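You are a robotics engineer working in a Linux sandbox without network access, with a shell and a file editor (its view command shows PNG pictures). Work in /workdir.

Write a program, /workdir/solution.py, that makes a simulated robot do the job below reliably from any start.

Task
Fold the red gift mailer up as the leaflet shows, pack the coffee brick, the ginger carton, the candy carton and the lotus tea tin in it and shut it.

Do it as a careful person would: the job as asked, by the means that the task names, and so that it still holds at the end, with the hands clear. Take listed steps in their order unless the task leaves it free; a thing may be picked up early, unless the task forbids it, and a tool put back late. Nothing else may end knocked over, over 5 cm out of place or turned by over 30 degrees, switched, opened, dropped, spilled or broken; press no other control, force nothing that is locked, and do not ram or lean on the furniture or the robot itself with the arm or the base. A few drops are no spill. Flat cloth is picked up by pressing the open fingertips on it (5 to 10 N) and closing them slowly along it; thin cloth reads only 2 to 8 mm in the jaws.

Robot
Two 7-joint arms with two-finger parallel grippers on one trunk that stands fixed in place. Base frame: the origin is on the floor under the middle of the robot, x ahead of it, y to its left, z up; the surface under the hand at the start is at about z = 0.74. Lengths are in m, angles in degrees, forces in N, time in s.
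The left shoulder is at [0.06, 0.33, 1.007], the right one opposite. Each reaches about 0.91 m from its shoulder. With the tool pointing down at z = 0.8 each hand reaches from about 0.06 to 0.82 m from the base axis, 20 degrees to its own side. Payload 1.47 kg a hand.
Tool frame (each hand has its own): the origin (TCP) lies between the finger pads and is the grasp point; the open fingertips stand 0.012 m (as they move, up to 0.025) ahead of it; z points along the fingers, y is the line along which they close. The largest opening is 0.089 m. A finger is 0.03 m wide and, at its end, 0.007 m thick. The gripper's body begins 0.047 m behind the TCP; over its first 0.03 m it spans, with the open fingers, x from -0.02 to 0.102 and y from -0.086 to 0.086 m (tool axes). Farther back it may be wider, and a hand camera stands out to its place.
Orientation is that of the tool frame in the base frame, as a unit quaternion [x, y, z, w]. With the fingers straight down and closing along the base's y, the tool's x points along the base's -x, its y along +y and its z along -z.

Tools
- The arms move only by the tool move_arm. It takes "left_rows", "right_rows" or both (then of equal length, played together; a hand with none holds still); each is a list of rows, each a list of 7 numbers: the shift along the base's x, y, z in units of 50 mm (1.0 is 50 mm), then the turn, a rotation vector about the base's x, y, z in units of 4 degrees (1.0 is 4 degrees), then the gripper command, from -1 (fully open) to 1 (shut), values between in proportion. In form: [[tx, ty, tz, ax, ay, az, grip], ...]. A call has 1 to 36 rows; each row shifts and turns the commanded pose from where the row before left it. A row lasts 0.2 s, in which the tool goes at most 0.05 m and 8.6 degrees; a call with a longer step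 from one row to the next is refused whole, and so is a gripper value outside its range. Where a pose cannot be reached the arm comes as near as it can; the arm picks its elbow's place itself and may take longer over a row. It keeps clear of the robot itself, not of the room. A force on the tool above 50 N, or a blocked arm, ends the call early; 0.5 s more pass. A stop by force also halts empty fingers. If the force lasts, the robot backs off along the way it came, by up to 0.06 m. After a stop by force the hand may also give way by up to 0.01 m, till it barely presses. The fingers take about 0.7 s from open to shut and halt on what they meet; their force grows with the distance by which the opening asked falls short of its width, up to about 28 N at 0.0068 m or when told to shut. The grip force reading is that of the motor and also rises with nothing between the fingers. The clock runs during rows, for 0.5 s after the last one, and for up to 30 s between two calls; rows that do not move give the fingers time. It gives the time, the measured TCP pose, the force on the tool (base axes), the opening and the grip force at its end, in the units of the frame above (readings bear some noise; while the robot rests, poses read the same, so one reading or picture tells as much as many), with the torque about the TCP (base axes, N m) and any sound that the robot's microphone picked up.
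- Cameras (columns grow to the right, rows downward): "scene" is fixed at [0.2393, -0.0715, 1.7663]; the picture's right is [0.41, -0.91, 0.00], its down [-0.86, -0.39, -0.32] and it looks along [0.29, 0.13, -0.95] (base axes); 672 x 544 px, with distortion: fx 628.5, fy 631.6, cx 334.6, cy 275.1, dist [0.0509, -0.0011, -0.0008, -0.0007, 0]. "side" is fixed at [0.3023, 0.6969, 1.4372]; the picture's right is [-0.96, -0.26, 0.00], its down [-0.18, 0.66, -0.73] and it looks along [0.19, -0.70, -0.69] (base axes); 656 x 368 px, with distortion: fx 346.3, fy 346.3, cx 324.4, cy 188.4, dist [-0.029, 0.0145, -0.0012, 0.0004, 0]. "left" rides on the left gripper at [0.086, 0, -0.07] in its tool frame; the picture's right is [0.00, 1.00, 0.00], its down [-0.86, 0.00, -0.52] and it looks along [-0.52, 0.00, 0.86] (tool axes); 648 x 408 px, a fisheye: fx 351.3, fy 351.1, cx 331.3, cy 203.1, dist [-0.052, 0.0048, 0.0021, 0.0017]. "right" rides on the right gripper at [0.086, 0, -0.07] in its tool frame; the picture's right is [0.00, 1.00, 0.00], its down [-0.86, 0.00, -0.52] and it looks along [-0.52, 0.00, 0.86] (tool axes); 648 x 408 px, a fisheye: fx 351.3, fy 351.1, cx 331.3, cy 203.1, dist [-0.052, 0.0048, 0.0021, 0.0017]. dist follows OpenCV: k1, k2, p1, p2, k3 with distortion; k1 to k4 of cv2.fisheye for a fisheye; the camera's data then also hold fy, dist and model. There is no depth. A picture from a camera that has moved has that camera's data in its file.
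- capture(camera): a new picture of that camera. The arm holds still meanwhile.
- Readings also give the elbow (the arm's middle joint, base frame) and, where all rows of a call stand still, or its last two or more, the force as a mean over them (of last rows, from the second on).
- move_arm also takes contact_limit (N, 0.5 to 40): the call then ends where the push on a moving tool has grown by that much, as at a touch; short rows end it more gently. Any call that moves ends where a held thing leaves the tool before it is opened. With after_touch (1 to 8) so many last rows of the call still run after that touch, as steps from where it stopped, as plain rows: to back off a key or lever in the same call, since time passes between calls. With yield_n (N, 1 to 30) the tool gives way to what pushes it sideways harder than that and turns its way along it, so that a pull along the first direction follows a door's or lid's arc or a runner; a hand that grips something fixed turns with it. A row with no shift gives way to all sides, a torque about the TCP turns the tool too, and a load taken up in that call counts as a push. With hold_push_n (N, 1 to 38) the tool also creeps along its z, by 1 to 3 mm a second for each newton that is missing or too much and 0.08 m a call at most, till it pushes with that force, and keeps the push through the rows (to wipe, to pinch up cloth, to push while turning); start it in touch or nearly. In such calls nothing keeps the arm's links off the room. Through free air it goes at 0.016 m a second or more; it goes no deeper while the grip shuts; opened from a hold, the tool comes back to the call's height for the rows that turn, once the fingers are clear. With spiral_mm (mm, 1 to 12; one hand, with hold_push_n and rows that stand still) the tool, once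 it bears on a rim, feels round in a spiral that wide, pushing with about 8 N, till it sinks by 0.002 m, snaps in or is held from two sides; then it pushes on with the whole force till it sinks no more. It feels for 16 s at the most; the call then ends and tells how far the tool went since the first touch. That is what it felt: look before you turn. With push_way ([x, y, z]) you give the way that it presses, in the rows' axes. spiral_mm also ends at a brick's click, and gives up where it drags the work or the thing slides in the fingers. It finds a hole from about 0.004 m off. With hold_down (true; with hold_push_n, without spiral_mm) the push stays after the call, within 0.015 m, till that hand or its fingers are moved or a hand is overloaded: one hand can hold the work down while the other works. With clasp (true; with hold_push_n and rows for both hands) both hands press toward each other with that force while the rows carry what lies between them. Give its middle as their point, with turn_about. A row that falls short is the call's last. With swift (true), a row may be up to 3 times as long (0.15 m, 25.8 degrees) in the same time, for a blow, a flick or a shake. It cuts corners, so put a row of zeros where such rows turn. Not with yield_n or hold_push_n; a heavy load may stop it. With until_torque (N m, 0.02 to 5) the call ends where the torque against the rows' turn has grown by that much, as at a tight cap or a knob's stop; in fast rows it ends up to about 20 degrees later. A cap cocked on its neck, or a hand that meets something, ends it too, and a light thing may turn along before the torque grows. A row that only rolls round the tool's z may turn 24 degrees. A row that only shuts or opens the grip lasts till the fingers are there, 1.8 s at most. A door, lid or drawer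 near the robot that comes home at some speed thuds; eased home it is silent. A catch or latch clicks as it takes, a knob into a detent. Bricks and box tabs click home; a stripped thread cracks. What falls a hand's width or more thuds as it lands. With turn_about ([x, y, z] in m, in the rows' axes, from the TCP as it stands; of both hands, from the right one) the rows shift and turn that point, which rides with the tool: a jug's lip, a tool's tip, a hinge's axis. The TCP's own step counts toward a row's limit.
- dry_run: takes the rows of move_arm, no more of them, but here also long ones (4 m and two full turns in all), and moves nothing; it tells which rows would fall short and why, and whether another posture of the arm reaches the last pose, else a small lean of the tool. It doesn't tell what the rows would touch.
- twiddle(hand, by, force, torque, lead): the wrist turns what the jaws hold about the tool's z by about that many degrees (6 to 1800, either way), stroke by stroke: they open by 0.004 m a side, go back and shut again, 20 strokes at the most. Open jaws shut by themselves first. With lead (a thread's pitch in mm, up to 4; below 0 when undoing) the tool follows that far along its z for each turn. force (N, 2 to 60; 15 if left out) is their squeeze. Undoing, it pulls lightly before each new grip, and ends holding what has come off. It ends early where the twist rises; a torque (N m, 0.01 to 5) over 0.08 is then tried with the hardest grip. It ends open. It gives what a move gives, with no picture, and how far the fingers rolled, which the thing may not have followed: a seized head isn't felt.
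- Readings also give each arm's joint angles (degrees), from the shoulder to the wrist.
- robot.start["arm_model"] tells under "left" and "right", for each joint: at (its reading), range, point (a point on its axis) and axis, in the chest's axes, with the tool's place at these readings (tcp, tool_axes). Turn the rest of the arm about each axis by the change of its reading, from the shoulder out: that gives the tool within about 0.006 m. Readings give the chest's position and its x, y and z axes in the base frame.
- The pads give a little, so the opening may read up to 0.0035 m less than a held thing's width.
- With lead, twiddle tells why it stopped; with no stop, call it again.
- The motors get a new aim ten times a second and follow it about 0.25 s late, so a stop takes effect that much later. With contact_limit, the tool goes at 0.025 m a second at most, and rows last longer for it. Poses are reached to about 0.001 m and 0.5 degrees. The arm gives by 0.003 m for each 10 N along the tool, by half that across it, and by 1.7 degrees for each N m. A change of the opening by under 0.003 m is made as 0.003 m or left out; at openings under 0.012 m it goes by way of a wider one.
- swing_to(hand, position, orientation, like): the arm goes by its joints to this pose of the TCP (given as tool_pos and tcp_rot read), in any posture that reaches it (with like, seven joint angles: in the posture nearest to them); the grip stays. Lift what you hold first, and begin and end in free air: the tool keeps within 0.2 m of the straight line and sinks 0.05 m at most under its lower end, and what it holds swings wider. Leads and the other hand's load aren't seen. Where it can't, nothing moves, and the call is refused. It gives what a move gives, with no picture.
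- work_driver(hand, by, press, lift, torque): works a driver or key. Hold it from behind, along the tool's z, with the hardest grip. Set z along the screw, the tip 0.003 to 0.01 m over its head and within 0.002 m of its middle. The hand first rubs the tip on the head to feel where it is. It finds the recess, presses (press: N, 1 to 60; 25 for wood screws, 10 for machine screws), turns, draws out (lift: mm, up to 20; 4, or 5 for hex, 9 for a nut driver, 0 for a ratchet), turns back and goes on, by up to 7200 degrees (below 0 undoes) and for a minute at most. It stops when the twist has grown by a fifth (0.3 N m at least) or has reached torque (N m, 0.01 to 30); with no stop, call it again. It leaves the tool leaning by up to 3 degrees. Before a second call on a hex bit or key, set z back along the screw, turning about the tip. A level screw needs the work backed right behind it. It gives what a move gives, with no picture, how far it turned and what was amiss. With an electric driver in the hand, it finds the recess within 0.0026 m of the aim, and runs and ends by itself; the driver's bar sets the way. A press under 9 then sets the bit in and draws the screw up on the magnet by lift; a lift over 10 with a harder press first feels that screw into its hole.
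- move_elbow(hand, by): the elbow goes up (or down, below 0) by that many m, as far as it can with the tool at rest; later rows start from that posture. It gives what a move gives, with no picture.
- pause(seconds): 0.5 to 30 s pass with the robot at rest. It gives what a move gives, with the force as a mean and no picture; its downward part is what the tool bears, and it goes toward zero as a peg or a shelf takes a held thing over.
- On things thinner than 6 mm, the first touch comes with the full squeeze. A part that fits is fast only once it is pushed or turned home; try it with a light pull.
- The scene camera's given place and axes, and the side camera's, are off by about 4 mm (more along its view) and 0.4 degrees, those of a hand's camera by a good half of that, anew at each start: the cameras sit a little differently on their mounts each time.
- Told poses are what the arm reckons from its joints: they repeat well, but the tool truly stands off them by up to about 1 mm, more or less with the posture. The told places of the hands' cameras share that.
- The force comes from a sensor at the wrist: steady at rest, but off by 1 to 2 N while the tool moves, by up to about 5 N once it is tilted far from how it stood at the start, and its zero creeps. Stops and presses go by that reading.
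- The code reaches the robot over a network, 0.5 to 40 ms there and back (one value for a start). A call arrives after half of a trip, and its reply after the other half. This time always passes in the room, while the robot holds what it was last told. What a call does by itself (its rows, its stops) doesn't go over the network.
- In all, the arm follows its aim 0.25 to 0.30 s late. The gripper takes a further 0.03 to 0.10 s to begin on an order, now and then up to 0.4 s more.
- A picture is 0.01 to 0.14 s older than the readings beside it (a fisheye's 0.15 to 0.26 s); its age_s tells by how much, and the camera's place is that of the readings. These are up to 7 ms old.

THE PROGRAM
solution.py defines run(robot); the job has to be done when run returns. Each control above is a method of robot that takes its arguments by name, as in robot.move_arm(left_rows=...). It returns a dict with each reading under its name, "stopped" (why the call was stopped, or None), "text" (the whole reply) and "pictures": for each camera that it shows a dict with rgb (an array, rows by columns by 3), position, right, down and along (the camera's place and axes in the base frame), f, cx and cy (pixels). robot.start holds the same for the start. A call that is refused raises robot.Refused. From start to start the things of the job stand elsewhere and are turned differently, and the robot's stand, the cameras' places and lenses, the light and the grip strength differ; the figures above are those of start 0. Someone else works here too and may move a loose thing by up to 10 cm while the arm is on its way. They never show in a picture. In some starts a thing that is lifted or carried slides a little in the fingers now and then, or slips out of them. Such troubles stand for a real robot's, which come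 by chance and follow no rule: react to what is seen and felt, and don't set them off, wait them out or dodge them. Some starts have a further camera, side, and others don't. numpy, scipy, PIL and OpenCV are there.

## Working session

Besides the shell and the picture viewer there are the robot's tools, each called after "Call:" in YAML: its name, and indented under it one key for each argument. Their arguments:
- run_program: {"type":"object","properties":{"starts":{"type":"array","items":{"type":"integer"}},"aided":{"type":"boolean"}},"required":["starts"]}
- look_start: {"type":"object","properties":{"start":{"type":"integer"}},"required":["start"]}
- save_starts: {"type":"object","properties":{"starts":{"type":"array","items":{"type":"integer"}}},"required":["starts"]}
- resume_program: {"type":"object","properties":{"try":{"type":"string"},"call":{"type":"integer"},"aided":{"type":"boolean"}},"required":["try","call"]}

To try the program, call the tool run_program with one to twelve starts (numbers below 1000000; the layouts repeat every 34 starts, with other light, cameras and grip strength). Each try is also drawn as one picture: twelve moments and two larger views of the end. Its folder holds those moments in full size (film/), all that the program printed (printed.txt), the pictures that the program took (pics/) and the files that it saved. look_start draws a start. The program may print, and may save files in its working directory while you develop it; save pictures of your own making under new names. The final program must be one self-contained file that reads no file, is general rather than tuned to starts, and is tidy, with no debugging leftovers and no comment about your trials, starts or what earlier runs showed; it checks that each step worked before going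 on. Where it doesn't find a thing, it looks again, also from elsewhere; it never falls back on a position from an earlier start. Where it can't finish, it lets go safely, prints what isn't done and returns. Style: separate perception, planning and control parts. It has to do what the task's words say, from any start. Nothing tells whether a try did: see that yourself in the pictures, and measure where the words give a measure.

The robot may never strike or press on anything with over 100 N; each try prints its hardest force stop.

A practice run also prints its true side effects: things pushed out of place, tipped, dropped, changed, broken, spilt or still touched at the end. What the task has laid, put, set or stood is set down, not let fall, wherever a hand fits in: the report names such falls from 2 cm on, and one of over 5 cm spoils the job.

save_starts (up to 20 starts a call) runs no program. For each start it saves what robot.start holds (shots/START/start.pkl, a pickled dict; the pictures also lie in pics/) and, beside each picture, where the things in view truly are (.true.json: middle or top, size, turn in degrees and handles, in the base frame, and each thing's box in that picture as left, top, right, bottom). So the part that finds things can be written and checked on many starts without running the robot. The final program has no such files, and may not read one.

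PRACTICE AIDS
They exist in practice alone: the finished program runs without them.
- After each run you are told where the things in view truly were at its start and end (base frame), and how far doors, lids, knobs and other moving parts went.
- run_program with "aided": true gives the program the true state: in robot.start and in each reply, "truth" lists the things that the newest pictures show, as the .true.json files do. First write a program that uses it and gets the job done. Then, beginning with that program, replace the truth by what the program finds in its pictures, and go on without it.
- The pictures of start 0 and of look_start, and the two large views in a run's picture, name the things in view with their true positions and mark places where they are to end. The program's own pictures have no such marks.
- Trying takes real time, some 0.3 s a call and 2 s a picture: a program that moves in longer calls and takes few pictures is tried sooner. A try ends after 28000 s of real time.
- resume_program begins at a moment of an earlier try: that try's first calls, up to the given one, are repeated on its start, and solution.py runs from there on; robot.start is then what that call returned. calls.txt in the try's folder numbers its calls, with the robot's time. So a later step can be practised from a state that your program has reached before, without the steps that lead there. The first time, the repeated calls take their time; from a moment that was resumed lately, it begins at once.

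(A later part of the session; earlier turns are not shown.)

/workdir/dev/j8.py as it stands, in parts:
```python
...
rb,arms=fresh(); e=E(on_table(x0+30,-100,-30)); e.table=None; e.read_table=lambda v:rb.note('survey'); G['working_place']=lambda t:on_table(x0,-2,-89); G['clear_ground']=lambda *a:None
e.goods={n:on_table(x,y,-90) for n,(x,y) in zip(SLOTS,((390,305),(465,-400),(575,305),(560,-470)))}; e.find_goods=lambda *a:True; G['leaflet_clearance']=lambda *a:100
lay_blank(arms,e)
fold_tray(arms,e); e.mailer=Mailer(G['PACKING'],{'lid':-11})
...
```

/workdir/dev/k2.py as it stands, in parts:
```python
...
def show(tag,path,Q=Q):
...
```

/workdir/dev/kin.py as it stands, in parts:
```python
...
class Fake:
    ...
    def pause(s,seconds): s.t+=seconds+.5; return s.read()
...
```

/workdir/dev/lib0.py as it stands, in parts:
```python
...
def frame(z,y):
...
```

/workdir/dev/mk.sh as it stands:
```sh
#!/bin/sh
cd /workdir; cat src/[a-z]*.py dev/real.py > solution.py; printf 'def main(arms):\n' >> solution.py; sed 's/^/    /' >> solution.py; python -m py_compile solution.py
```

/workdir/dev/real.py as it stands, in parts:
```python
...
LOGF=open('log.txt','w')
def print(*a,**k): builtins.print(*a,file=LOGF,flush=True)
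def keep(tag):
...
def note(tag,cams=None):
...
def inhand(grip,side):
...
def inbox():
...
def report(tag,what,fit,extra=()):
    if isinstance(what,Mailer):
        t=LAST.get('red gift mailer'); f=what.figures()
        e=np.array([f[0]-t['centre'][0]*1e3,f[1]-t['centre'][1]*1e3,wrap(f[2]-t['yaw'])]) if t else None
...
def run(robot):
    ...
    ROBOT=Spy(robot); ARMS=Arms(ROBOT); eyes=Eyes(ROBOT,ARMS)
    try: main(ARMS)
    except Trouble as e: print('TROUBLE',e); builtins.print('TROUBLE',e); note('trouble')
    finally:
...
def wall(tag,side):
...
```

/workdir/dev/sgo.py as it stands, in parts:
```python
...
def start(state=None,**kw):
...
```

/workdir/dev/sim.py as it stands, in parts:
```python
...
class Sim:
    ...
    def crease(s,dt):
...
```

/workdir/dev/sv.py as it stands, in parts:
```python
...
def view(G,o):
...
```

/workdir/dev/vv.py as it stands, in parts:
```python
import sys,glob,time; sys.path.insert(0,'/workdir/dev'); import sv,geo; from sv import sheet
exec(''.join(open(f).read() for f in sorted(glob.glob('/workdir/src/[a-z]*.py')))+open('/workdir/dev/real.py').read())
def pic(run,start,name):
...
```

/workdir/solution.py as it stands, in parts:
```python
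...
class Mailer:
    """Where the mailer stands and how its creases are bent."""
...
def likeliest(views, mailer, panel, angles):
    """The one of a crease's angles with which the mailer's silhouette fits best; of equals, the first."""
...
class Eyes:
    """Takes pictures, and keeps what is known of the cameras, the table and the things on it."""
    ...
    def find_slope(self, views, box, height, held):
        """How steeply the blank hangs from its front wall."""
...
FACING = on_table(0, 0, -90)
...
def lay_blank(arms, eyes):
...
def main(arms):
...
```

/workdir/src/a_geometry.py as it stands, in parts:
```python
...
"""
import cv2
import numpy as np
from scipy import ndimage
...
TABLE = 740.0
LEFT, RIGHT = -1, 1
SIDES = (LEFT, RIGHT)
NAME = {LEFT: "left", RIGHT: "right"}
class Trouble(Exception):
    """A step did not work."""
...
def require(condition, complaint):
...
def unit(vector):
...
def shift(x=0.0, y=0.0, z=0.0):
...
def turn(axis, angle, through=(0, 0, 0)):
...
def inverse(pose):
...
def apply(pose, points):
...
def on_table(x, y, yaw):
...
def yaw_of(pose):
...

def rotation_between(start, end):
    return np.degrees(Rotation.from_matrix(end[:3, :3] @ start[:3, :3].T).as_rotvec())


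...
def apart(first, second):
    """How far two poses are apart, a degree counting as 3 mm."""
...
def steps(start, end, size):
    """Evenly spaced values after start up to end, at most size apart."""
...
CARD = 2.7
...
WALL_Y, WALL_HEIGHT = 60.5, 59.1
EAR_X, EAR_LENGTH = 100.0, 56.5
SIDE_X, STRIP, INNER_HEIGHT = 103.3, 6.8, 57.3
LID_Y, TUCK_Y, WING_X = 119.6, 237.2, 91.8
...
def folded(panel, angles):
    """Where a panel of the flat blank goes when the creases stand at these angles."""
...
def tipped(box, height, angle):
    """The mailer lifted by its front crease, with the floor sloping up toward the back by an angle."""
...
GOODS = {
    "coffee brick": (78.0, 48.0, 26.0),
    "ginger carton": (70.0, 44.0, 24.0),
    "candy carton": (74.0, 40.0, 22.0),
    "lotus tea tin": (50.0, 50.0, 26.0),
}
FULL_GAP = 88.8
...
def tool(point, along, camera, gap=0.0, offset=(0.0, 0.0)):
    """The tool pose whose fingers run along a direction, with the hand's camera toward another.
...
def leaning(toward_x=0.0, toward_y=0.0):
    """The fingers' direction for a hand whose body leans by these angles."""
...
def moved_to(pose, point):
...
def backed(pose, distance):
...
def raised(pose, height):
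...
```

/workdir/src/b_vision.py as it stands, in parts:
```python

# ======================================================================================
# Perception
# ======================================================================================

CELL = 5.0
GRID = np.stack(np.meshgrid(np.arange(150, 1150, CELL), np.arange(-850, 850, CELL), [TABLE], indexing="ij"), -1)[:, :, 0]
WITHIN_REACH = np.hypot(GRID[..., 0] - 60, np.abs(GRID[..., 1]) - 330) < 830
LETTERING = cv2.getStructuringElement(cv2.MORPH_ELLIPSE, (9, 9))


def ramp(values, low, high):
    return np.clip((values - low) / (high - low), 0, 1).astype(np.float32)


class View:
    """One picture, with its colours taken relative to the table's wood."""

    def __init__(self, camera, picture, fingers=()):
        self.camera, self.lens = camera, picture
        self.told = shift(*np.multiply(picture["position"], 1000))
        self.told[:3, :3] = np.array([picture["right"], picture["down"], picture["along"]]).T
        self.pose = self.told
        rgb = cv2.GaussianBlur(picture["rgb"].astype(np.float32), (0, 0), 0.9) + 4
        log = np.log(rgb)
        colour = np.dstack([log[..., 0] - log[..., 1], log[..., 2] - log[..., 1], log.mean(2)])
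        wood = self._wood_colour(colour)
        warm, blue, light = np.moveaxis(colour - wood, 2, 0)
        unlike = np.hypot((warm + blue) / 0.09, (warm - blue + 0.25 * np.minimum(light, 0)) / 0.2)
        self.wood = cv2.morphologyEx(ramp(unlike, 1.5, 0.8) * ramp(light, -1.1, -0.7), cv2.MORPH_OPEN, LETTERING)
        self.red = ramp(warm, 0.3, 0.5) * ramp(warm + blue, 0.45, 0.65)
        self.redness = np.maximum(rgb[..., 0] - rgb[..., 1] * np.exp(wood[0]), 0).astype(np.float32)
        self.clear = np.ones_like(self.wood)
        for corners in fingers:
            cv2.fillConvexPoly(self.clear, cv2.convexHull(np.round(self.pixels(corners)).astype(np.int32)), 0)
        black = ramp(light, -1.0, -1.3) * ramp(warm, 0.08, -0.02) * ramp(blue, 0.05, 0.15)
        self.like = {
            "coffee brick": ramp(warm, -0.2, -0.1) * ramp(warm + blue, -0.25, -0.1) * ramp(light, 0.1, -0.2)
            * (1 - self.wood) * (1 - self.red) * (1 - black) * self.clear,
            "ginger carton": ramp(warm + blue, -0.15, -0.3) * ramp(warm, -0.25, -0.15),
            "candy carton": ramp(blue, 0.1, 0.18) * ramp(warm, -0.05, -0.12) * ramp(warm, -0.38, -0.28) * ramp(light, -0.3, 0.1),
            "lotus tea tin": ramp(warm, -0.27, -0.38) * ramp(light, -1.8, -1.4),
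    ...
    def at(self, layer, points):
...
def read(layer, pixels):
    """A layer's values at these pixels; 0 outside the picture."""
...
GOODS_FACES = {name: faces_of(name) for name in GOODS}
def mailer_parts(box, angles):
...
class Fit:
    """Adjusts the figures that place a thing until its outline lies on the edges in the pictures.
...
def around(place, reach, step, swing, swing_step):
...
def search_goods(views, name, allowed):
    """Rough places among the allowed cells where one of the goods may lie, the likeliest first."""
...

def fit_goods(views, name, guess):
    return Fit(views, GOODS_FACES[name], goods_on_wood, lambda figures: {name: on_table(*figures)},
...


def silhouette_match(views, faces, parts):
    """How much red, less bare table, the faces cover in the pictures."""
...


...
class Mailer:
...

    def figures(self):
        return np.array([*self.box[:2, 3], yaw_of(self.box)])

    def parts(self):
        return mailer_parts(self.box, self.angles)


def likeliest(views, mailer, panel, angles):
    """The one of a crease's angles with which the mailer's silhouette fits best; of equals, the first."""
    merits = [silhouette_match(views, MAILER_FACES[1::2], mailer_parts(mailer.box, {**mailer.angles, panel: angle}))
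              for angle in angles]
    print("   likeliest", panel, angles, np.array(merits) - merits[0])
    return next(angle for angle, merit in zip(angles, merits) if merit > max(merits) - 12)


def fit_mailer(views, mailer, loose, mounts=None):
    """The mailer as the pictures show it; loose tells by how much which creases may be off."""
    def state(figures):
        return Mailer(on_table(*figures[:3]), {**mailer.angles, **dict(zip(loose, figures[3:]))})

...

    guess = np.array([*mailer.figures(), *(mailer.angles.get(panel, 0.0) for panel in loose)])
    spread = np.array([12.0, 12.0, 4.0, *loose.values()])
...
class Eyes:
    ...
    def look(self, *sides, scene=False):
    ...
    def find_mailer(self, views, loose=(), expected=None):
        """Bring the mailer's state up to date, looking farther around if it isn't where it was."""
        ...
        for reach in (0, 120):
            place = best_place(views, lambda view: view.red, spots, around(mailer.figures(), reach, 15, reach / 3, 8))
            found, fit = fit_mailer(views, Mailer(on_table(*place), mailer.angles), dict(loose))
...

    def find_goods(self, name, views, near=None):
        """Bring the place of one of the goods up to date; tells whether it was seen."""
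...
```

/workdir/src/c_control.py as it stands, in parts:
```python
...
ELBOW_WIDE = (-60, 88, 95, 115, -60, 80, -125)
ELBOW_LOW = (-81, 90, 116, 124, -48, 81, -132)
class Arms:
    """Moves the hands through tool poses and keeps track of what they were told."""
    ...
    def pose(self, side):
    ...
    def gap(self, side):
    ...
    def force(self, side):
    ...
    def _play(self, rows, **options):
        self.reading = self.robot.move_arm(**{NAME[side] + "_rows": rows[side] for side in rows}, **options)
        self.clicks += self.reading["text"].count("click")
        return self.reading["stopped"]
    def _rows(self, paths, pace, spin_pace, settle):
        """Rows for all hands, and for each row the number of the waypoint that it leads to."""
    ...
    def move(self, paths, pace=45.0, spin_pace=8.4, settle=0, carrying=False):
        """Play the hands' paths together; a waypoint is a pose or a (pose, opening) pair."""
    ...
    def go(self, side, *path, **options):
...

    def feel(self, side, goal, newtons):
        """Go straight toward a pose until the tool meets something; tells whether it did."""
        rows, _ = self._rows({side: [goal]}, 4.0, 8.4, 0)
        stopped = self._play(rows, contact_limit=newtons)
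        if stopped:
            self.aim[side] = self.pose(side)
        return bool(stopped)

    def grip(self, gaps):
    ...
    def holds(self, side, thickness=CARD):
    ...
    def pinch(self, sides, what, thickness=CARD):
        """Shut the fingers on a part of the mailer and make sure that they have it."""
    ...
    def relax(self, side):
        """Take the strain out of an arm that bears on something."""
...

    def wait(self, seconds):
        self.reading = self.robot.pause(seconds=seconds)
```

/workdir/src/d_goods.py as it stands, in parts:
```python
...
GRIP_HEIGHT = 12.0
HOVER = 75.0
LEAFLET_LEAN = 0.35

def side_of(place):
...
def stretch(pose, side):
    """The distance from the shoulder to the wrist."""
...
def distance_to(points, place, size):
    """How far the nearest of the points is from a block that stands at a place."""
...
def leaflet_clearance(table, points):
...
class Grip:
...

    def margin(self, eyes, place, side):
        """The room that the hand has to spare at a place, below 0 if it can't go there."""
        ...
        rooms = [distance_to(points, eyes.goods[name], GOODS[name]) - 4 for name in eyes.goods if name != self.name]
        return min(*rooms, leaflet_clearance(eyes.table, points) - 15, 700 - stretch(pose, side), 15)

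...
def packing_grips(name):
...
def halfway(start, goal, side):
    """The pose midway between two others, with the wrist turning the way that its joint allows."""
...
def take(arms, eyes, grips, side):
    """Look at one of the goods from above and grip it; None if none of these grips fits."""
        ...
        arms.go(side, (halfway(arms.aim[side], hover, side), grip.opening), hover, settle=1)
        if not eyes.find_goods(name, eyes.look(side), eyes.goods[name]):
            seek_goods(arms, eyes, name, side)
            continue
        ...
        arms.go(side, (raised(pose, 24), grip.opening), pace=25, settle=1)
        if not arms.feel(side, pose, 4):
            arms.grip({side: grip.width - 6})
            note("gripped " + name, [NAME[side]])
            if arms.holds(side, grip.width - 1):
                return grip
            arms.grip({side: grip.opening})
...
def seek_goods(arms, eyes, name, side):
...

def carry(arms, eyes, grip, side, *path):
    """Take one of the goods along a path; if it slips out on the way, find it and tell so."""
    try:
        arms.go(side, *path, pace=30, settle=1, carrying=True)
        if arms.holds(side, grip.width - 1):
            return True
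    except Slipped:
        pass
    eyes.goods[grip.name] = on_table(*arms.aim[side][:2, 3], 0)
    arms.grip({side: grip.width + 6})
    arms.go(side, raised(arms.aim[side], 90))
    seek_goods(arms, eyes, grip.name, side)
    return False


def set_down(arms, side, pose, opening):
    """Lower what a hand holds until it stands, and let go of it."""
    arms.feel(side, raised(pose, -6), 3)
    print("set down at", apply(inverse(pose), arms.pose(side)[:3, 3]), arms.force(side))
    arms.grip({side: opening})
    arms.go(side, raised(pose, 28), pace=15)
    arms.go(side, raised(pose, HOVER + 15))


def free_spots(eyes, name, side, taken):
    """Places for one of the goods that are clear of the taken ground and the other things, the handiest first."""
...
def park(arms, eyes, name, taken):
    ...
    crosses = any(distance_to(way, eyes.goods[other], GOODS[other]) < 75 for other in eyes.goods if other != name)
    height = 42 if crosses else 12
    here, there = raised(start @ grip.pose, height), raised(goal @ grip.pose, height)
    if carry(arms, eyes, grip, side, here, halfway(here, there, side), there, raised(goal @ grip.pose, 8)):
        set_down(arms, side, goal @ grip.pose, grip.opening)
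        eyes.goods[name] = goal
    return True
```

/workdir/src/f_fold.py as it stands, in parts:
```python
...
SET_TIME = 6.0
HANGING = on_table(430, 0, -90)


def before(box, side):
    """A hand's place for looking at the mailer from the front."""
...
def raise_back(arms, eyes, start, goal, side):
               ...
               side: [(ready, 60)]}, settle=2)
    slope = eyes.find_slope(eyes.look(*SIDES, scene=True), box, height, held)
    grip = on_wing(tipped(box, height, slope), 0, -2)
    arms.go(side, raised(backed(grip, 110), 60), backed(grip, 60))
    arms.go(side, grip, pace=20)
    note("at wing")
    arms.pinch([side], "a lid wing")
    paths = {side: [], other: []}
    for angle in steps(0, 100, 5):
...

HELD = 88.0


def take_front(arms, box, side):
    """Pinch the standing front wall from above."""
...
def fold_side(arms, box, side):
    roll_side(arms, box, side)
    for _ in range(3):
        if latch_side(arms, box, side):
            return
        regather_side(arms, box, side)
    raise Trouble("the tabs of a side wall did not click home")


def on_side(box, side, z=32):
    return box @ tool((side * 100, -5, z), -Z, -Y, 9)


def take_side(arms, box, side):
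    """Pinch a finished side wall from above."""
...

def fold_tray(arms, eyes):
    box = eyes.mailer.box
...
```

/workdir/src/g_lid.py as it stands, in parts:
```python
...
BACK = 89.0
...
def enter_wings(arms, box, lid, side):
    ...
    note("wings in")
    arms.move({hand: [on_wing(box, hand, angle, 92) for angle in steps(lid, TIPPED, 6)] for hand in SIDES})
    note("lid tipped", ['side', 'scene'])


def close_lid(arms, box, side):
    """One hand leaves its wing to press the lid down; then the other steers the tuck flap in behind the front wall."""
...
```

View /workdir/view/c.png

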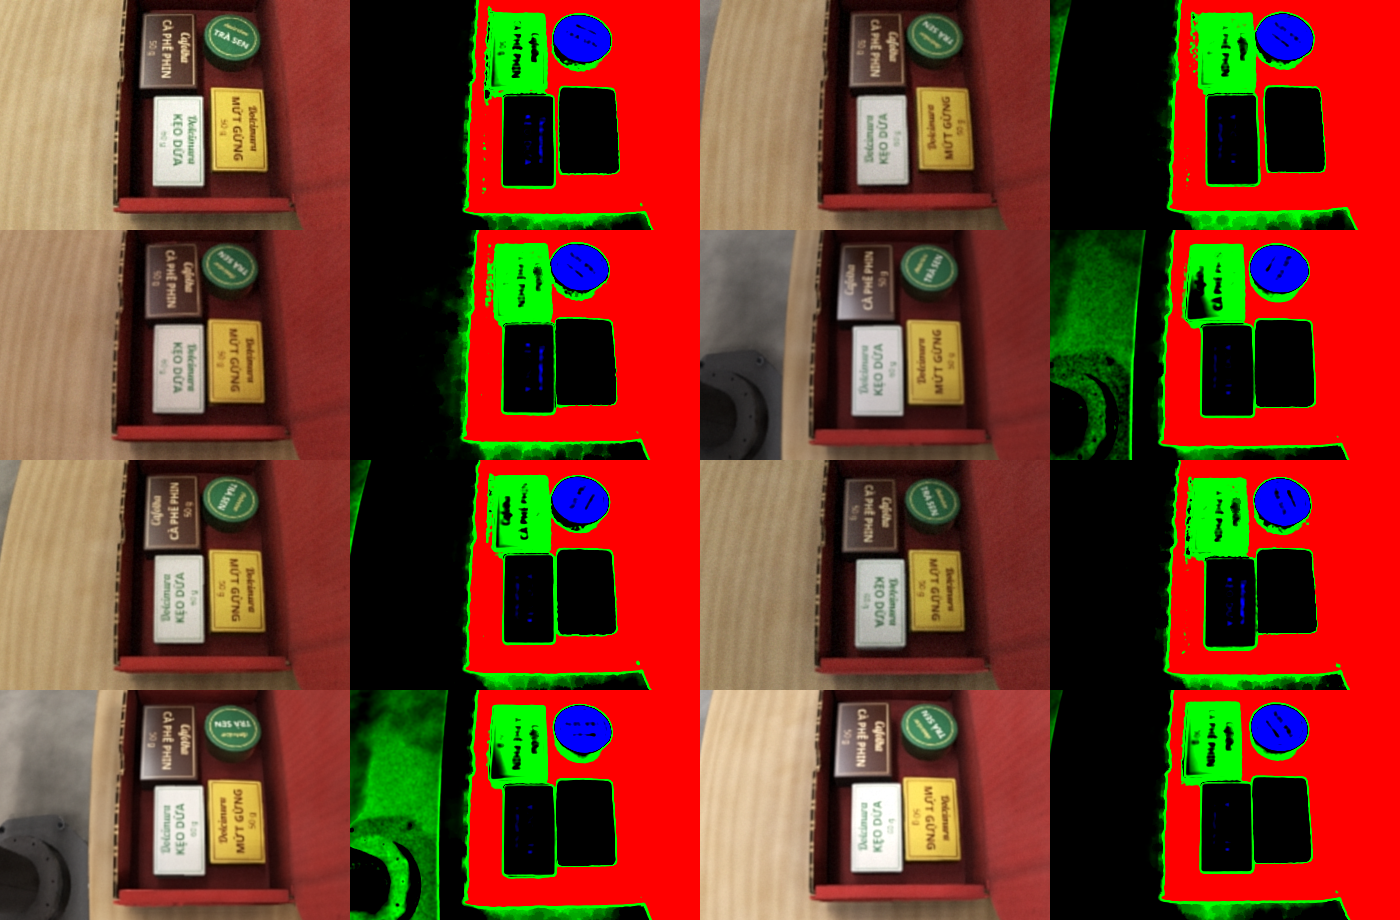

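```bash
cd /workdir && cp -r src old/src5 && python - <<'EOF'
s=open('src/b_vision.py').read()
a=s.index('def fit_goods('); b=s.index('def silhouette_match(')
s=s[:a]+'''def fit_goods(views, name, guess, layers):
    """The place near a guess at which the outline of one of the goods fits; None if there is none."""
    fit = Fit(views, GOODS_FACES[name], layers, lambda figures: {name: on_table(*figures)},
              guess, [10, 10, 0.1 if name == "lotus tea tin" else 20], (8, 5, 3))
    report(name, on_table(*fit.values), fit, likeness(views, name, on_table(*fit.values)))
    return on_table(*fit.values) if fit.support >= 12 and fit.share > 0.5 and fit.doubt[:2].max() < 2.5 else None


def likeness(views, name, place):
    """How much of the top of one of the goods shows its colour, if it lies at this place."""
    return max(view.at(view.like[name], apply(place, GOODS_FACES[name][-1].spots)).mean() for view in views)


def slide_in_hand(views, name, pose, held):
    """How far a held thing lies along the tool's x from where it was meant to; held is its pose in the tool's frame."""
    fit = Fit(views, GOODS_FACES[name], goods_on_wood, lambda figures: {name: pose @ shift(*figures[:3]) @ turn(Y, figures[3]) @ held},
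              np.zeros(4), [5, 1.5, 1.5, 4], (24, 12, 6, 3))
    print("   slide", fit.values, fit.support, fit.share)
    return fit.values[0] if fit.support >= 8 and fit.share > 0.5 else 0.0


'''+s[b:]
s=s.replace('''    def figures(self):
        return np.array([*self.box[:2, 3], yaw_of(self.box)])

    def parts(self):
        return mailer_parts(self.box, self.angles)
''','''    def parts(self):
        return mailer_parts(self.box, self.angles)

    def contains(self, points):
        return (np.abs(apply(inverse(self.box), points)[..., :2]) < (SIDE_X, WALL_Y)).all(-1)

    def clearance(self, points):
        """How far the nearest of the points is from the walls and the open lid, once these stand."""
        if not self.angles:
            return np.inf
        x, y, z = apply(inverse(self.box), points).T
        walls = np.maximum(np.abs(np.maximum(np.abs(x) - EAR_X, np.abs(y) - WALL_Y)) - 2, z - WALL_HEIGHT - CARD)
        x, y, z = apply(inverse(self.parts()["lid"]), points).T
        lid = np.max([np.abs(x) - 145, LID_Y - y, y - 290, np.abs(z) - 3], 0)
        return min(walls.min(), lid.min())
''')
s=s.replace("*mailer.figures()","*figures_of(mailer.box)").replace("around(mailer.figures()","around(figures_of(mailer.box)")
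a=s.index('    def find_goods(')
s=s[:a]+'''    def _fit_goods(self, name, views, guess):
        inside = self.mailer.contains((*guess[:2], TABLE))
        return fit_goods(views, name, guess, goods_on_red if inside else goods_on_wood)

    def confirm_goods(self, name, views):
        """Refine the place of one of the goods; tells whether it still lies there."""
        place = self._fit_goods(name, views, figures_of(self.goods[name]))
        if place is None or apart(place, self.goods[name]) > 14:
            return False
        self.goods[name] = place
        return True

    def find_goods(self, name, views, near=None):
        """Bring the place of one of the goods up to date; tells whether it was seen."""
        allowed = WITHIN_REACH & (self.table.inland > 10) & (self.table.room > 10)
        if near is not None:
            allowed &= np.linalg.norm(GRID - near[:3, 3], axis=2) < 150
        for other, place in self.goods.items():
            allowed &= (np.linalg.norm(GRID - place[:3, 3], axis=2) > 35) | (other == name)
        for guess in search_goods(views, name, allowed):
            place = self._fit_goods(name, views, guess)
            if place is not None and likeness(views, name, place) > 0.4:
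                self.goods[name] = place
                return True
        return False

    def sees_packed(self, name, views):
        """Whether one of the goods hides the mailer's floor where it is taken to be."""
        spots = apply(self.goods[name], GOODS_FACES[name][-1].spots)
        print("   packed", name, "red %.2f like %.2f" % (views[0].at(views[0].red, spots).mean(), likeness(views, name, self.goods[name])))
        return min(view.at(view.red, spots).mean() for view in views) < 0.2 and likeness(views, name, self.goods[name]) > 0.15

    def sees_inside(self, name, views):
        """Whether one of the goods shows anywhere in the mailer."""
        points = GRID[self.mailer.contains(GRID)] + 35 * Z
        print("   inside", name, max(view.at(view.like[name], points).sum() for view in views) * CELL ** 2)
        return max(view.at(view.like[name], points).sum() for view in views) * CELL ** 2 > 0.45 * np.prod(GOODS[name][:2])
'''
open('src/b_vision.py','w').write(s)

s=open('src/a_geometry.py').read()
s=s.replace('''def rotation_between(''','''def figures_of(place):
    return np.array([*place[:2, 3], yaw_of(place)])


def rotation_between(''')
open('src/a_geometry.py','w').write(s)
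s=open('dev/real.py').read()
s=s.replace("f=what.figures()","f=figures_of(what.box)")
open('dev/real.py','w').write(s)

s=open('src/c_control.py').read()
s=s.replace('''    def feel(self, side, goal, newtons):
        """Go straight toward a pose until the tool meets something; tells whether it did."""
        rows, _ = self._rows({side: [goal]}, 4.0, 8.4, 0)
        stopped = self._play(rows, contact_limit=newtons)
        if stopped:
            self.aim[side] = self.pose(side)
        return bool(stopped)
''','''    def feel(self, goals, newtons):
        """Go straight toward poses until a tool meets something; tells whether one did."""
        rows, leads = self._rows({side: [goal] for side, goal in goals.items()}, 4.0, 8.4, 0)
        for first in range(0, len(leads), 36):
            if self._play({side: rows[side][first:first + 36] for side in rows}, contact_limit=newtons):
                self.aim.update({side: self.pose(side) for side in goals})
                return True
        return False
''')
s=s.replace('''        self.clicks += self.reading["text"].count("click")''','''        self.clicks += (self.reading.get("heard") or "").count("click")''')
s=s.replace('''    def wait(self, seconds):
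        self.reading = self.robot.pause(seconds=seconds)
''','''    def wait(self, seconds):
        self.reading = self.robot.pause(seconds=seconds)

    def withdraw(self):
        """Lower what the hands hold until it rests on something, let go and back away upward."""
        self.wait(0.5)
        self.aim = {side: self.pose(side) for side in SIDES}
        holding = [side for side in SIDES if self.gap(side) > self.asked[side] + 1.5]
        if holding:
            drop = min(self.aim[side][2, 3] for side in holding) - TABLE - 25
            self.feel({side: raised(self.aim[side], -max(drop, 1)) for side in holding}, 4)
            self.grip({side: min(FULL_GAP, self.gap(side) + (6 if self.gap(side) > 30 else 20)) for side in holding})
        for side in SIDES:
            clear = backed(self.aim[side], 60)
            try:
                self.go(side, clear, raised(clear, max(0, TABLE + 280 - clear[2, 3])), pace=15)
            except Trouble:
                self.relax(side)
''')
open('src/c_control.py','w').write(s)

s=open('src/d_goods.py').read()
s=s.replace("return min(*rooms, leaflet_clearance(eyes.table, points) - 15, 700 - stretch(pose, side), 15)",
"""rooms += [eyes.mailer.clearance(points) - 2, leaflet_clearance(eyes.table, points) - 15]
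        return min(*rooms, 700 - stretch(pose, side), 15)""")
s=s.replace('''        if not eyes.find_goods(name, eyes.look(side), eyes.goods[name]):
''','''        views = eyes.look(side)
        if not (eyes.confirm_goods(name, views) or eyes.find_goods(name, views, eyes.goods[name])):
            arms.go(side, raised(hover, 170))
''')
s=s.replace("arms.feel(side, pose, 4)","arms.feel({side: pose}, 4)")
a=s.index('def carry('); b=s.index('def free_spots(')
s=s[:a]+'''def carry(arms, eyes, grip, side, *path):
    """Take one of the goods along a path; tells whether it stayed in the fingers."""
    try:
        arms.go(side, *path, pace=30, settle=1, carrying=True)
        if grip.is_held(arms, side):
            return True
    except Slipped:
        pass
    eyes.goods[grip.name] = on_table(*arms.aim[side][:2, 3], 0)
    arms.grip({side: grip.width + 6})
    arms.go(side, raised(arms.aim[side], 90))
    return False


def set_down(arms, grip, side, pose, opening):
    """Lower a held thing until it stands, shifting it a little if it catches on the way, and let go of it."""
    for aside in ((0, 0), (0, -3.5), (3.5, 0), (-3.5, 0), (0, 3.5), (0, 0)):
        goal = shift(*aside) @ pose
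        if aside != (0, 0) or arms.aim[side][2, 3] < goal[2, 3]:
            pass
    return


'''+s[b:]
s=s.replace(s[s.index('def set_down('):s.index('def free_spots(')],'''def set_down(arms, grip, side, pose, opening):
    """Lower a held thing until it stands and let go of it; where it catches on the way, try a little to each side."""
    def lower(goal):
        arms.feel({side: raised(goal, -6)}, 3)
        print("set down at", apply(inverse(pose), arms.pose(side)[:3, 3]), arms.force(side))
        return arms.pose(side)[2, 3] - goal[2, 3] if grip.is_held(arms, side) else 0.0

    height = lower(pose)
    for aside in (-4 * Y, 4 * X, -4 * X, 4 * Y, 0 * X):
        if height < 11:
            break
        arms.go(side, raised(arms.aim[side], 8), raised(shift(*aside) @ pose, height + 8), pace=8, settle=1)
        height = lower(shift(*aside) @ pose)
    require(height < 30, f"there is no room to set the {grip.name} down")
    arms.grip({side: opening})
    arms.go(side, raised(arms.aim[side], 28), pace=15)
    arms.go(side, raised(pose, HOVER + 15))


''')
s=s.replace('''    def margin(self''','''    def is_held(self, arms, side):
        return arms.holds(side, self.width - 1)

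    def margin(self''')
s=s.replace("if arms.holds(side, grip.width - 1):\n                return grip","if grip.is_held(arms, side):\n                return grip")
s=s.replace('''    height = 42 if crosses else 12
''','''    height = OVER_WALL if eyes.mailer.contains(start[:3, 3]) else OVER_GOODS if crosses else 12
''')
s=s.replace('''        set_down(arms, side, goal @ grip.pose, grip.opening)
        eyes.goods[name] = goal
''','''        set_down(arms, grip, side, goal @ grip.pose, grip.opening)
        eyes.goods[name] = goal
    else:
        seek_goods(arms, eyes, name, side)
''')
s=s.replace("HOVER = 75.0\n","HOVER, OVER_GOODS, OVER_WALL = 75.0, 42.0, 75.0\n")
open('src/d_goods.py','w').write(s)

open('src/f_pack.py','w').write('''

# ======================================================================================
# Planning: packing
# ======================================================================================

# Where the goods go on the mailer's floor, in an order that leaves the fingers room.
SLOTS = {
    "coffee brick": (-34.5, -24.5),
    "candy carton": (48.5, -17.5),
    "ginger carton": (38.5, 30.5),
    "lotus tea tin": (-48.0, 29.5),
}


def slot(box, name):
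    return box @ shift(*SLOTS[name], CARD)


def in_slot(box, grip, side):
    """The tool pose that holds one of the goods in its slot."""
    direction = 180 + 90 * side if grip.name == "candy carton" else 0
    return slot(box, grip.name) @ turn(Z, direction - grip.direction) @ grip.pose


def look_inside(arms, eyes, name, side):
    """Look into the mailer for one of the goods; tells whether it can stay as it lies."""
    box, last = eyes.mailer.box, eyes.goods[name]
    stand = box @ tool((side * 100, -20, 175), leaning(side * 35), -side * X)
    arms.go(side, (halfway(arms.aim[side], stand, side), 0), stand, settle=1)
    views = eyes.look(side)
    note("put " + name, [NAME[side]]); inbox()
    eyes.goods[name] = slot(box, name)
    if eyes.sees_packed(name, views):
        return True
    if eyes.find_goods(name, views, box):
        return False
    if eyes.sees_inside(name, views):
        return True
    eyes.goods[name] = last
    arms.go(side, raised(stand, 90))
    seek_goods(arms, eyes, name, side)
    return False


def try_packing(arms, eyes, name, side):
    """Take one of the goods round the lid and set it in its slot; tells whether it is packed."""
    def outside(pose):
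        x, y, z = apply(inverse(box), pose[:3, 3])
        return moved_to(pose, apply(box, (side * max(side * x, 290), -30 if inside else min(y, 120), z)))

    box, inside = eyes.mailer.box, eyes.mailer.contains(eyes.goods[name][:3, 3])
    gate = box @ tool((side * 300, -60, 160), -Z, side * -0.5 * X - Y)
    arms.go(side, halfway(arms.aim[side], gate, side))
    arms.stand({side: gate})
    grip = take(arms, eyes, packing_grips(name), side)
    if grip is None:
        if park(arms, eyes, name, ground_needed(TRAY, TRAY)):
            return False
        require(inside, f"no grip fits the {name}")
        return True
    lifted = raised(arms.aim[side], OVER_WALL if inside else OVER_GOODS)
    gate = moved_to(in_slot(box, grip, side), apply(box, (side * 270, -50, lifted[2, 3] - TABLE)))
    if carry(arms, eyes, grip, side, lifted, outside(lifted), halfway(outside(lifted), gate, side), gate):
        slide = slide_in_hand(eyes.look(side), name, arms.pose(side), inverse(grip.pose))
        inhand(grip, side)
        box = eyes.find_mailer(eyes.look(-side, scene=True), {"lid": 4}).box
        goal = shift(*-slide * unit(in_slot(box, grip, side)[:3, 0] * (1, 1, 0))) @ in_slot(box, grip, side)
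        above = raised(goal, OVER_WALL - CARD)
        if carry(arms, eyes, grip, side, raised(gate, above[2, 3] - gate[2, 3]), above, raised(goal, 30)):
            set_down(arms, grip, side, goal, grip.width + 6)
            eyes.goods[name] = slot(box, name)
    if inside or distance_to(eyes.goods[name][None, :3, 3], box, (2 * SIDE_X, 2 * WALL_Y, WALL_HEIGHT)) < 50:
        return look_inside(arms, eyes, name, side)
    seek_goods(arms, eyes, name, side)
    return False


def pack(arms, eyes, name):
    for _ in range(6):
        side = side_of(eyes.goods[name])
        packed = try_packing(arms, eyes, name, side)
        above, watch = raised(arms.aim[side], 40), before(eyes.mailer.box, side)
        arms.go(side, above, halfway(above, watch, side), watch)
        if packed:
            return
    raise Trouble(f"the {name} could not be packed")
''')
EOF
grep -n "feel(" src/*.py
```

```text
src/c_control.py:107:    def feel(self, goals, newtons):
src/c_control.py:171:            self.feel({side: raised(self.aim[side], -max(drop, 1)) for side in holding}, 4)
src/d_goods.py:109:        if not arms.feel({side: pose}, 4):
src/d_goods.py:151:        arms.feel({side: raised(goal, -6)}, 3)
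src/g_lid.py:105:    print("feel", arms.feel(side, presser(91), 14), apply(inverse(box), arms.pose(side)[:3, 3]))
src/g_lid.py:108:    print("feel", arms.feel(side, presser(90, -7, 102), 10), apply(inverse(box), arms.pose(side)[:3, 3]))
```

```bash
cd /workdir && python - <<'EOF'
import re,glob
s=open('src/f_fold.py').read()
s=s[:s.index('def fold_tray(')]+'''def look_over(arms, eyes, loose, expected=None):
    """Stand back with both hands and see how the mailer stands."""
    box = eyes.mailer.box
    arms.stand({LEFT: beside(box, LEFT), RIGHT: before(box, RIGHT)})
    views = eyes.look(*SIDES, scene=True)
    eyes.find_mailer(views, loose, expected)
    return views


def rolled(side):
    return {(panel, side): 90 for panel in ("outer", "strip", "inner", "front ear", "back ear")}


def stand_walls(arms, eyes):
    lay_blank(arms, eyes)
    keep("laid")
    box = eyes.mailer.box
    arms.stand({LEFT: FACING @ tool((-200, 420, 200), -Z, -Y)}, ELBOW_WIDE)
    arms.stand({RIGHT: FACING @ tool((200, 420, 200), -Z, -Y)})
    lift_ear(arms, box, RIGHT)
    note("ear lifted")
    pinch_ear(arms, box, RIGHT)
    note("ear pinched")
    near = min(box, TRAY, key=lambda place: place[0, 3])
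    raise_front(arms, box, near, RIGHT)
    raise_back(arms, eyes, near, TRAY, RIGHT)
    set_back(arms, TRAY, RIGHT)
    arms.go(RIGHT, raised(arms.aim[RIGHT], 40))
    eyes.mailer = Mailer(TRAY @ shift(y=-12), {"front": 77, "back": 75, "lid": -10})
    look_over(arms, eyes, {"front": 8, "back": 8, "lid": 10, ("front ear", RIGHT): 10})
    require(min(eyes.mailer.angles["front"], eyes.mailer.angles["back"]) > 55, "a wall did not stay up")


def turn_ears_in(arms, eyes):
    box = eyes.mailer.box
    take_front(arms, box, LEFT)
    fold_ears(arms, box, RIGHT)
    arms.stand({RIGHT: beside(box, RIGHT)})
    take_front(arms, box, RIGHT)
    leave(arms, LEFT)
    fold_ears(arms, box, LEFT)
    leave(arms, RIGHT)
    ears = [(ear, side) for ear in ("front ear", "back ear") for side in SIDES]
    views = look_over(arms, eyes, {**WALLS, **dict.fromkeys(ears, 4)}, {"front": 80, "back": 68, **dict.fromkeys(ears, 86)})
    note("ears done", ["side", "scene"])
    require(all(likeliest(views, eyes.mailer, ear, (86, 20, 0)) == 86 for ear in ears), "an ear did not stay in")


def fold_right_side(arms, eyes):
    mailer = eyes.mailer
    take_back(arms, mailer.box, RIGHT, mailer.angles["back"], mailer.angles["front"] + 1)
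    note("back taken", ["side", "scene"])
    box = eyes.find_mailer(eyes.look(*SIDES, scene=True), WALLS, {"back": mailer.angles["front"]}).box
    take_ears(arms, box, LEFT)
    note("ears pinched", ["side", "scene"])
    leave(arms, RIGHT)
    arms.stand({RIGHT: beside(box, RIGHT)})
    square_walls(arms, eyes, LEFT)
    fold_side(arms, eyes.mailer.box, RIGHT)
    eyes.mailer.angles.update(rolled(RIGHT), front=89, back=89)


def fold_left_side(arms, eyes):
    box = eyes.mailer.box
    take_side(arms, box, RIGHT)
    leave(arms, LEFT)
    fold_side(arms, box, LEFT)
    eyes.mailer = Mailer(PACKING, {**eyes.mailer.angles, **rolled(LEFT)})
    arms.go(RIGHT, on_side(PACKING, RIGHT), pace=15, settle=1)
    leave(arms, RIGHT)
    arms.stand({side: before(PACKING, side) for side in SIDES})
    views = eyes.look(*SIDES, scene=True)
    mailer = eyes.find_mailer(views, {"lid": 8})
    note("tray", ["side", "scene"])
    require(all(likeliest(views, mailer, ("outer", side), (90, 45, 10)) == 90 for side in SIDES), "a side wall sprang open")
'''
s=s.replace('''HANGING = on_table(430, 0, -90)
''','''HANGING = on_table(430, 0, -90)
HELD = 88.0
WALLS = {"front": 6, "back": 6, "lid": 5}
''').replace('''HELD = 88.0


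def take_front''','''def take_front''')
s=s.replace('''    slope = eyes.find_slope(eyes.look(*SIDES, scene=True), box, height, held)
    grip = on_wing(tipped(box, height, slope), 0, -2)
    arms.go(side, raised(backed(grip, 110), 60), backed(grip, 60))
    arms.go(side, grip, pace=20)
    note("at wing")
    arms.pinch([side], "a lid wing")
''','''    for _ in range(3):
        slope = eyes.find_slope(eyes.look(*SIDES, scene=True), box, height, held)
        grip = on_wing(tipped(box, height, slope), 0, -2)
        arms.go(side, raised(backed(grip, 110), 60), backed(grip, 60))
        arms.go(side, grip, pace=20)
        note("at wing")
        arms.grip({side: 0})
        if arms.holds(side):
            break
        arms.go(side, (backed(grip, 60), 60), raised(backed(grip, 110), 60), ready, settle=2)
    require(arms.holds(side) and arms.holds(other), "the fingers missed a lid wing")
''')
open('src/f_fold.py','w').write(s)

s=open('src/g_lid.py').read()
a=s.index('def close_lid(')
s=s[:a]+'''def on_lid(box, lid, clear=0.0, out=76.0):
    """Both fingertips over the lid's face, this far out from its crease."""
    spot = apply(folded("lid", {"back": BACK, "lid": lid}), (0, LID_Y + out, -clear))
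    return box @ tool(spot, leaning(0, np.interp(lid, (66, 88), (10, 0))), Y, 50, (-15, 0))


def enter_tuck(arms, box, side):
    """One hand leaves its wing to press the lid down; then the other steers the tuck flap in behind the front wall."""
    def guide(lid, tuck, along=38.0):
        spot = apply(folded("tuck", {"back": BACK, "lid": lid, "tuck": tuck}), (0, TUCK_Y + along, 0))
        return box @ tool(spot + (0, -5, -4), leaning(0, -42), side * X)

    def moved(pose, *by):
        return shift(*box[:3, :3] @ by) @ pose

    def leave_wing(hand):
        arms.grip({hand: 24})
        clear = backed(arms.aim[hand], 56)
        arms.go(hand, clear, moved(clear, hand * 45, 0, 0), box @ tool((hand * 160, -30, 130), leaning(-hand * 10, -55), Y),
                box @ tool((hand * 195, -5, 170), leaning(-hand * 15, -20), Y))

    other = -side
    aside = box @ tool((other * 185, -20, 170), leaning(0, -20), side * X)
    leave_wing(side)
    above = on_lid(box, TIPPED, 30)
    arms.go(side, (moved(above, side * 130, 0, 40), 50), moved(above, 0, 0, 30), above)
    arms.go(side, on_lid(box, TIPPED, 6), on_lid(box, TIPPED + 3), pace=10)
    note("presser on", ['side', 'scene'])
    leave_wing(other)
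    arms.go(other, (aside, 0))
    arms.move({side: [on_lid(box, angle) for angle in steps(TIPPED + 3, 57, 3)], other: [moved(guide(54, 40), other * 90, -20, 20)]})
    arms.go(other, moved(guide(54, 40), 0, -10, 0))
    note("lid half", ['side', 'scene'])
    arms.go(other, *(guide(54, angle) for angle in steps(40, 120, 8)), pace=20)
    note("tuck pushed", ['side', 'scene'])
    arms.move({side: [on_lid(box, angle) for angle in (60, 64, 68, 72, 76)],
               other: [guide(*place) for place in ((57, 120), (60, 120), (63, 119), (66, 117, 35), (69, 113, 30))]})
    note("tuck in", ['side', 'scene'])
    arms.go(other, moved(arms.aim[other], 0, -25, 5), moved(arms.aim[other], other * 110, -25, 40), aside)
    note("guide off", ['side', 'scene'])


def tuck_flaps_in(arms, eyes):
    arms.stand({side: beside(eyes.mailer.box, side) for side in SIDES}, ELBOW_LOW)
    mailer = eyes.find_mailer(eyes.look(*SIDES, scene=True), {"lid": 6, "tuck": 6, ("wing", LEFT): 6, ("wing", RIGHT): 6})
    box, lid = mailer.box, mailer.angles["lid"]
    require(lid < 15, "the lid does not stand open")
    bend_tuck(arms, box, lid, RIGHT)
    enter_wings(arms, box, lid, RIGHT)
    enter_tuck(arms, box, RIGHT)
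    mailer.angles.update({"lid": 75, "tuck": 90, ("wing", LEFT): 90, ("wing", RIGHT): 90})


def press_lid_shut(arms, eyes):
    box, side = eyes.mailer.box, RIGHT
    above = on_lid(box, 74)
    if apart(arms.aim[side], above) > 40:
        arms.go(side, (halfway(arms.aim[side], raised(above, 110), side), 50), raised(above, 110), above)
    met = arms.feel({side: on_lid(box, 91)}, 14)
    log("feel", met, apply(inverse(box), arms.pose(side)[:3, 3]))
    note("pressed", ['side', 'scene'])
    arms.go(side, raised(arms.aim[side], 15), shift(-26) @ raised(arms.aim[side], 15))
    arms.feel({side: on_lid(box, 90, -7, 102)}, 10)
    log("feel", apply(inverse(box), arms.pose(side)[:3, 3]))
    arms.wait(4)
    note("pressed front", ['side', 'scene'])
    arms.go(side, on_lid(box, 90, 70, 102))
    arms.move({hand: [halfway(arms.aim[hand], before(box, hand), hand)] for hand in SIDES})
    arms.stand({hand: before(box, hand) for hand in SIDES})
    arms.move({hand: [abreast(box, hand)] for hand in SIDES}, settle=1)
    views = eyes.look(*SIDES, scene=True)
    arms.move({hand: [before(box, hand)] for hand in SIDES})
    mailer = eyes.find_mailer(views, {"lid": 6}, {"lid": 85})
    note("shut", ['side', 'scene'])
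    require(likeliest(views, mailer, "lid", (90, 87, 84, 80, 70, 50)) > 85, "the lid is not down")
    require(likeliest(views, mailer, "tuck", (90, 60, 30)) == 90, "the tuck flap is not in")
'''
s=s.replace('''    arms.move({hand: [on_wing(box, hand, angle, 92) for angle in steps(lid, TIPPED, 6)] for hand in SIDES})
''','''    arms.move({hand: [on_wing(box, hand, angle, 92) for angle in steps(lid, TIPPED, 6)] for hand in SIDES})
    require(all(map(arms.holds, SIDES)), "a wing left the fingers")
''')
open('src/g_lid.py','w').write(s)

open('src/h_job.py','w').write('''

# ======================================================================================
# The job
# ======================================================================================

STEPS = {
    "fold the front and back walls up": stand_walls,
    "turn the four ears in": turn_ears_in,
    "fold the right side wall": fold_right_side,
    "fold the left side wall": fold_left_side,
    **{f"pack the {name}": partial(pack, name=name) for name in SLOTS},
    "tuck the lid's flaps in": tuck_flaps_in,
    "press the lid shut": press_lid_shut,
}


def carry_out(arms, eyes, step):
    """Do a step, starting it anew from a fresh look if it goes wrong; tells whether it got done."""
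    for attempt in range(3):
        try:
            if attempt and eyes.mailer and eyes.mailer.angles:
                arms.move({side: [halfway(arms.aim[side], before(eyes.mailer.box, side), side)] for side in SIDES})
                look_over(arms, eyes, WALLS)
            step(arms, eyes)
            return True
        except (Trouble, arms.robot.Refused) as trouble:
            print("Trouble:", trouble)
            note("trouble", ["side", "scene"])
            arms.withdraw()
    return False


def run(robot):
    arms = Arms(robot)
    eyes = Eyes(robot, arms)
    for index, step in enumerate(STEPS.values()):
        if not carry_out(arms, eyes, step):
            print("Not done:", "; ".join(list(STEPS)[index:]))
            return
    print("The mailer is folded, packed and shut.")
''')
s=open('src/a_geometry.py').read()
s=s.replace('import cv2\n','from functools import partial\n\nimport cv2\n',1)
open('src/a_geometry.py','w').write(s)
s=open('src/c_control.py').read()
s=s.replace('''            try:
                self.go(side, clear, raised(clear, max(0, TABLE + 280 - clear[2, 3])), pace=15)
            except Trouble:
                self.relax(side)
''','''            with suppress(Trouble):
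                self.go(side, clear, raised(clear, max(0, TABLE + 280 - clear[2, 3])), pace=15)
''')
open('src/c_control.py','w').write(s)
s=open('src/a_geometry.py').read()
s=s.replace('from functools import partial\n','from contextlib import suppress\nfrom functools import partial\n',1)
open('src/a_geometry.py','w').write(s)
for f in glob.glob('src/[b-g]*.py'):
    s=open(f).read(); s=re.sub(r'\bprint\(','log(',s); open(f,'w').write(s)

s=open('dev/real.py').read()
s=s.replace("def print(*a,**k): builtins.print(*a,file=LOGF,flush=True)","def log(*a,**k): builtins.print(*a,file=LOGF,flush=True)\nprint=log")
s=s.replace("""    try: main(ARMS)
""","""    try: main(ARMS)
""")
s+='''
def job(first=0,last=99):
    for i,(name,step) in list(enumerate(STEPS.items()))[first:last]:
        if not carry_out(ARMS,eyes,step):
            log('NOT DONE',name); builtins.print('NOT DONE',name); return
        keep('s%d'%(i+1))
    builtins.print('done')
'''
open('dev/real.py','w').write(s)
open('dev/final.py','w').write('''"""Builds the final solution.py: src without the development lines."""
import glob,re,ast,sys
src=''.join(open(f).read() for f in sorted(glob.glob('/workdir/src/[a-z]*.py')))
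out=[l for l in src.split('\\n') if not re.match(r'\\s+(note|report|wall|inhand|inbox|log|keep)\\(',l)]
s='\\n'.join(out).replace('met = arms.feel','arms.feel')
T=ast.parse(s); import builtins
defined={n.name for n in ast.walk(T) if isinstance(n,(ast.FunctionDef,ast.ClassDef))}|{n.id for n in ast.walk(T) if isinstance(n,ast.Name) and isinstance(n.ctx,ast.Store)}|{a.arg for n in ast.walk(T) if isinstance(n,ast.arguments) for a in n.args+n.kwonlyargs+[x for x in(n.vararg,n.kwarg) if x]}|{(a.asname or a.name) for n in ast.walk(T) if isinstance(n,(ast.Import,ast.ImportFrom)) for a in n.names}|{n.name for n in ast.walk(T) if isinstance(n,ast.ExceptHandler)}
used={n.id for n in ast.walk(T) if isinstance(n,ast.Name) and isinstance(n.ctx,ast.Load)}; attrs={n.attr for n in ast.walk(T) if isinstance(n,ast.Attribute)}
print('undefined',used-defined-set(dir(builtins)),'unused',{d for d in defined-used-attrs if d and not d.startswith('_')})
print('lines',len(out),'longest',max(map(len,out)))
open(sys.argv[1] if len(sys.argv)>1 else '/workdir/solution.py','w').write(s)
''')
s=open('dev/j8.py').read()
s=s[:s.index('lay_blank(arms,e)')]+'''G['log']=G['keep']=lambda *a:None; G['slide_in_hand']=lambda *a:0; e.confirm_goods=e.sees_packed=lambda *a:True
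for n,step in STEPS.items():
    step(arms,e)
rb.note('end'); rb.show(flags=len(sys.argv)>3)
'''
open('dev/j8.py','w').write(s)
s=open('dev/kin.py').read()
s=s.replace("LOG=[]\n","LOG=[]\nlog=report=lambda *a:None\n",1); open('dev/kin.py','w').write(s)
EOF
python dev/final.py /tmp/f.py; cd dev; python j8.py 440 500 1 | cut -c1-150
```

```text
undefined set() unused {'run'}
lines 1846 longest 142
wall up        r   -78..-52     72..87     71..77   106..152   -71..-22     36..83 -126..-122 s 96 LOW 94
under          r   -98..-86    81..113    80..110   125..131   -73..-41     68..80  -153..-58 s131 LIMIT2
over           r   -93..-42    76..113     81..99   117..134   -77..-73     68..87 -147..-104 s131 LIMIT2
under          l   -97..-43    70..109     78..96   117..133   -75..-65     64..83 -155..-106 s132 LIMIT2
over           l   -92..-42    71..108     80..98   118..134   -74..-70     64..83 -148..-105 s132 LIMIT2
```

```bash
cd /workdir && sed -i 's/^def log(\*a,\*\*k)/def log(*a,**k)/' dev/real.py && sh dev/mk.sh <<'EOF'
job()
note('end',['side','scene'])
EOF
cat > dev/summ2.py <<'EOF'
import sys,glob,re
for d in sorted(glob.glob(f'/workdir/runs/{sys.argv[1]}_start*'),key=lambda d:int(d.split('start')[1])):
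    L=open(d+'/log.txt').read().split('\n'); print('==',d.split('/')[-1])
    pat=sys.argv[2] if len(sys.argv)>2 else r'Trouble|TROUBLE|NOT DONE|^\[end|^\[trouble'
    for l in L:
        if re.search(pat,l): print('  ',re.sub(r' +',' ',l)[:210])
EOF
```

```text
(no output)
```

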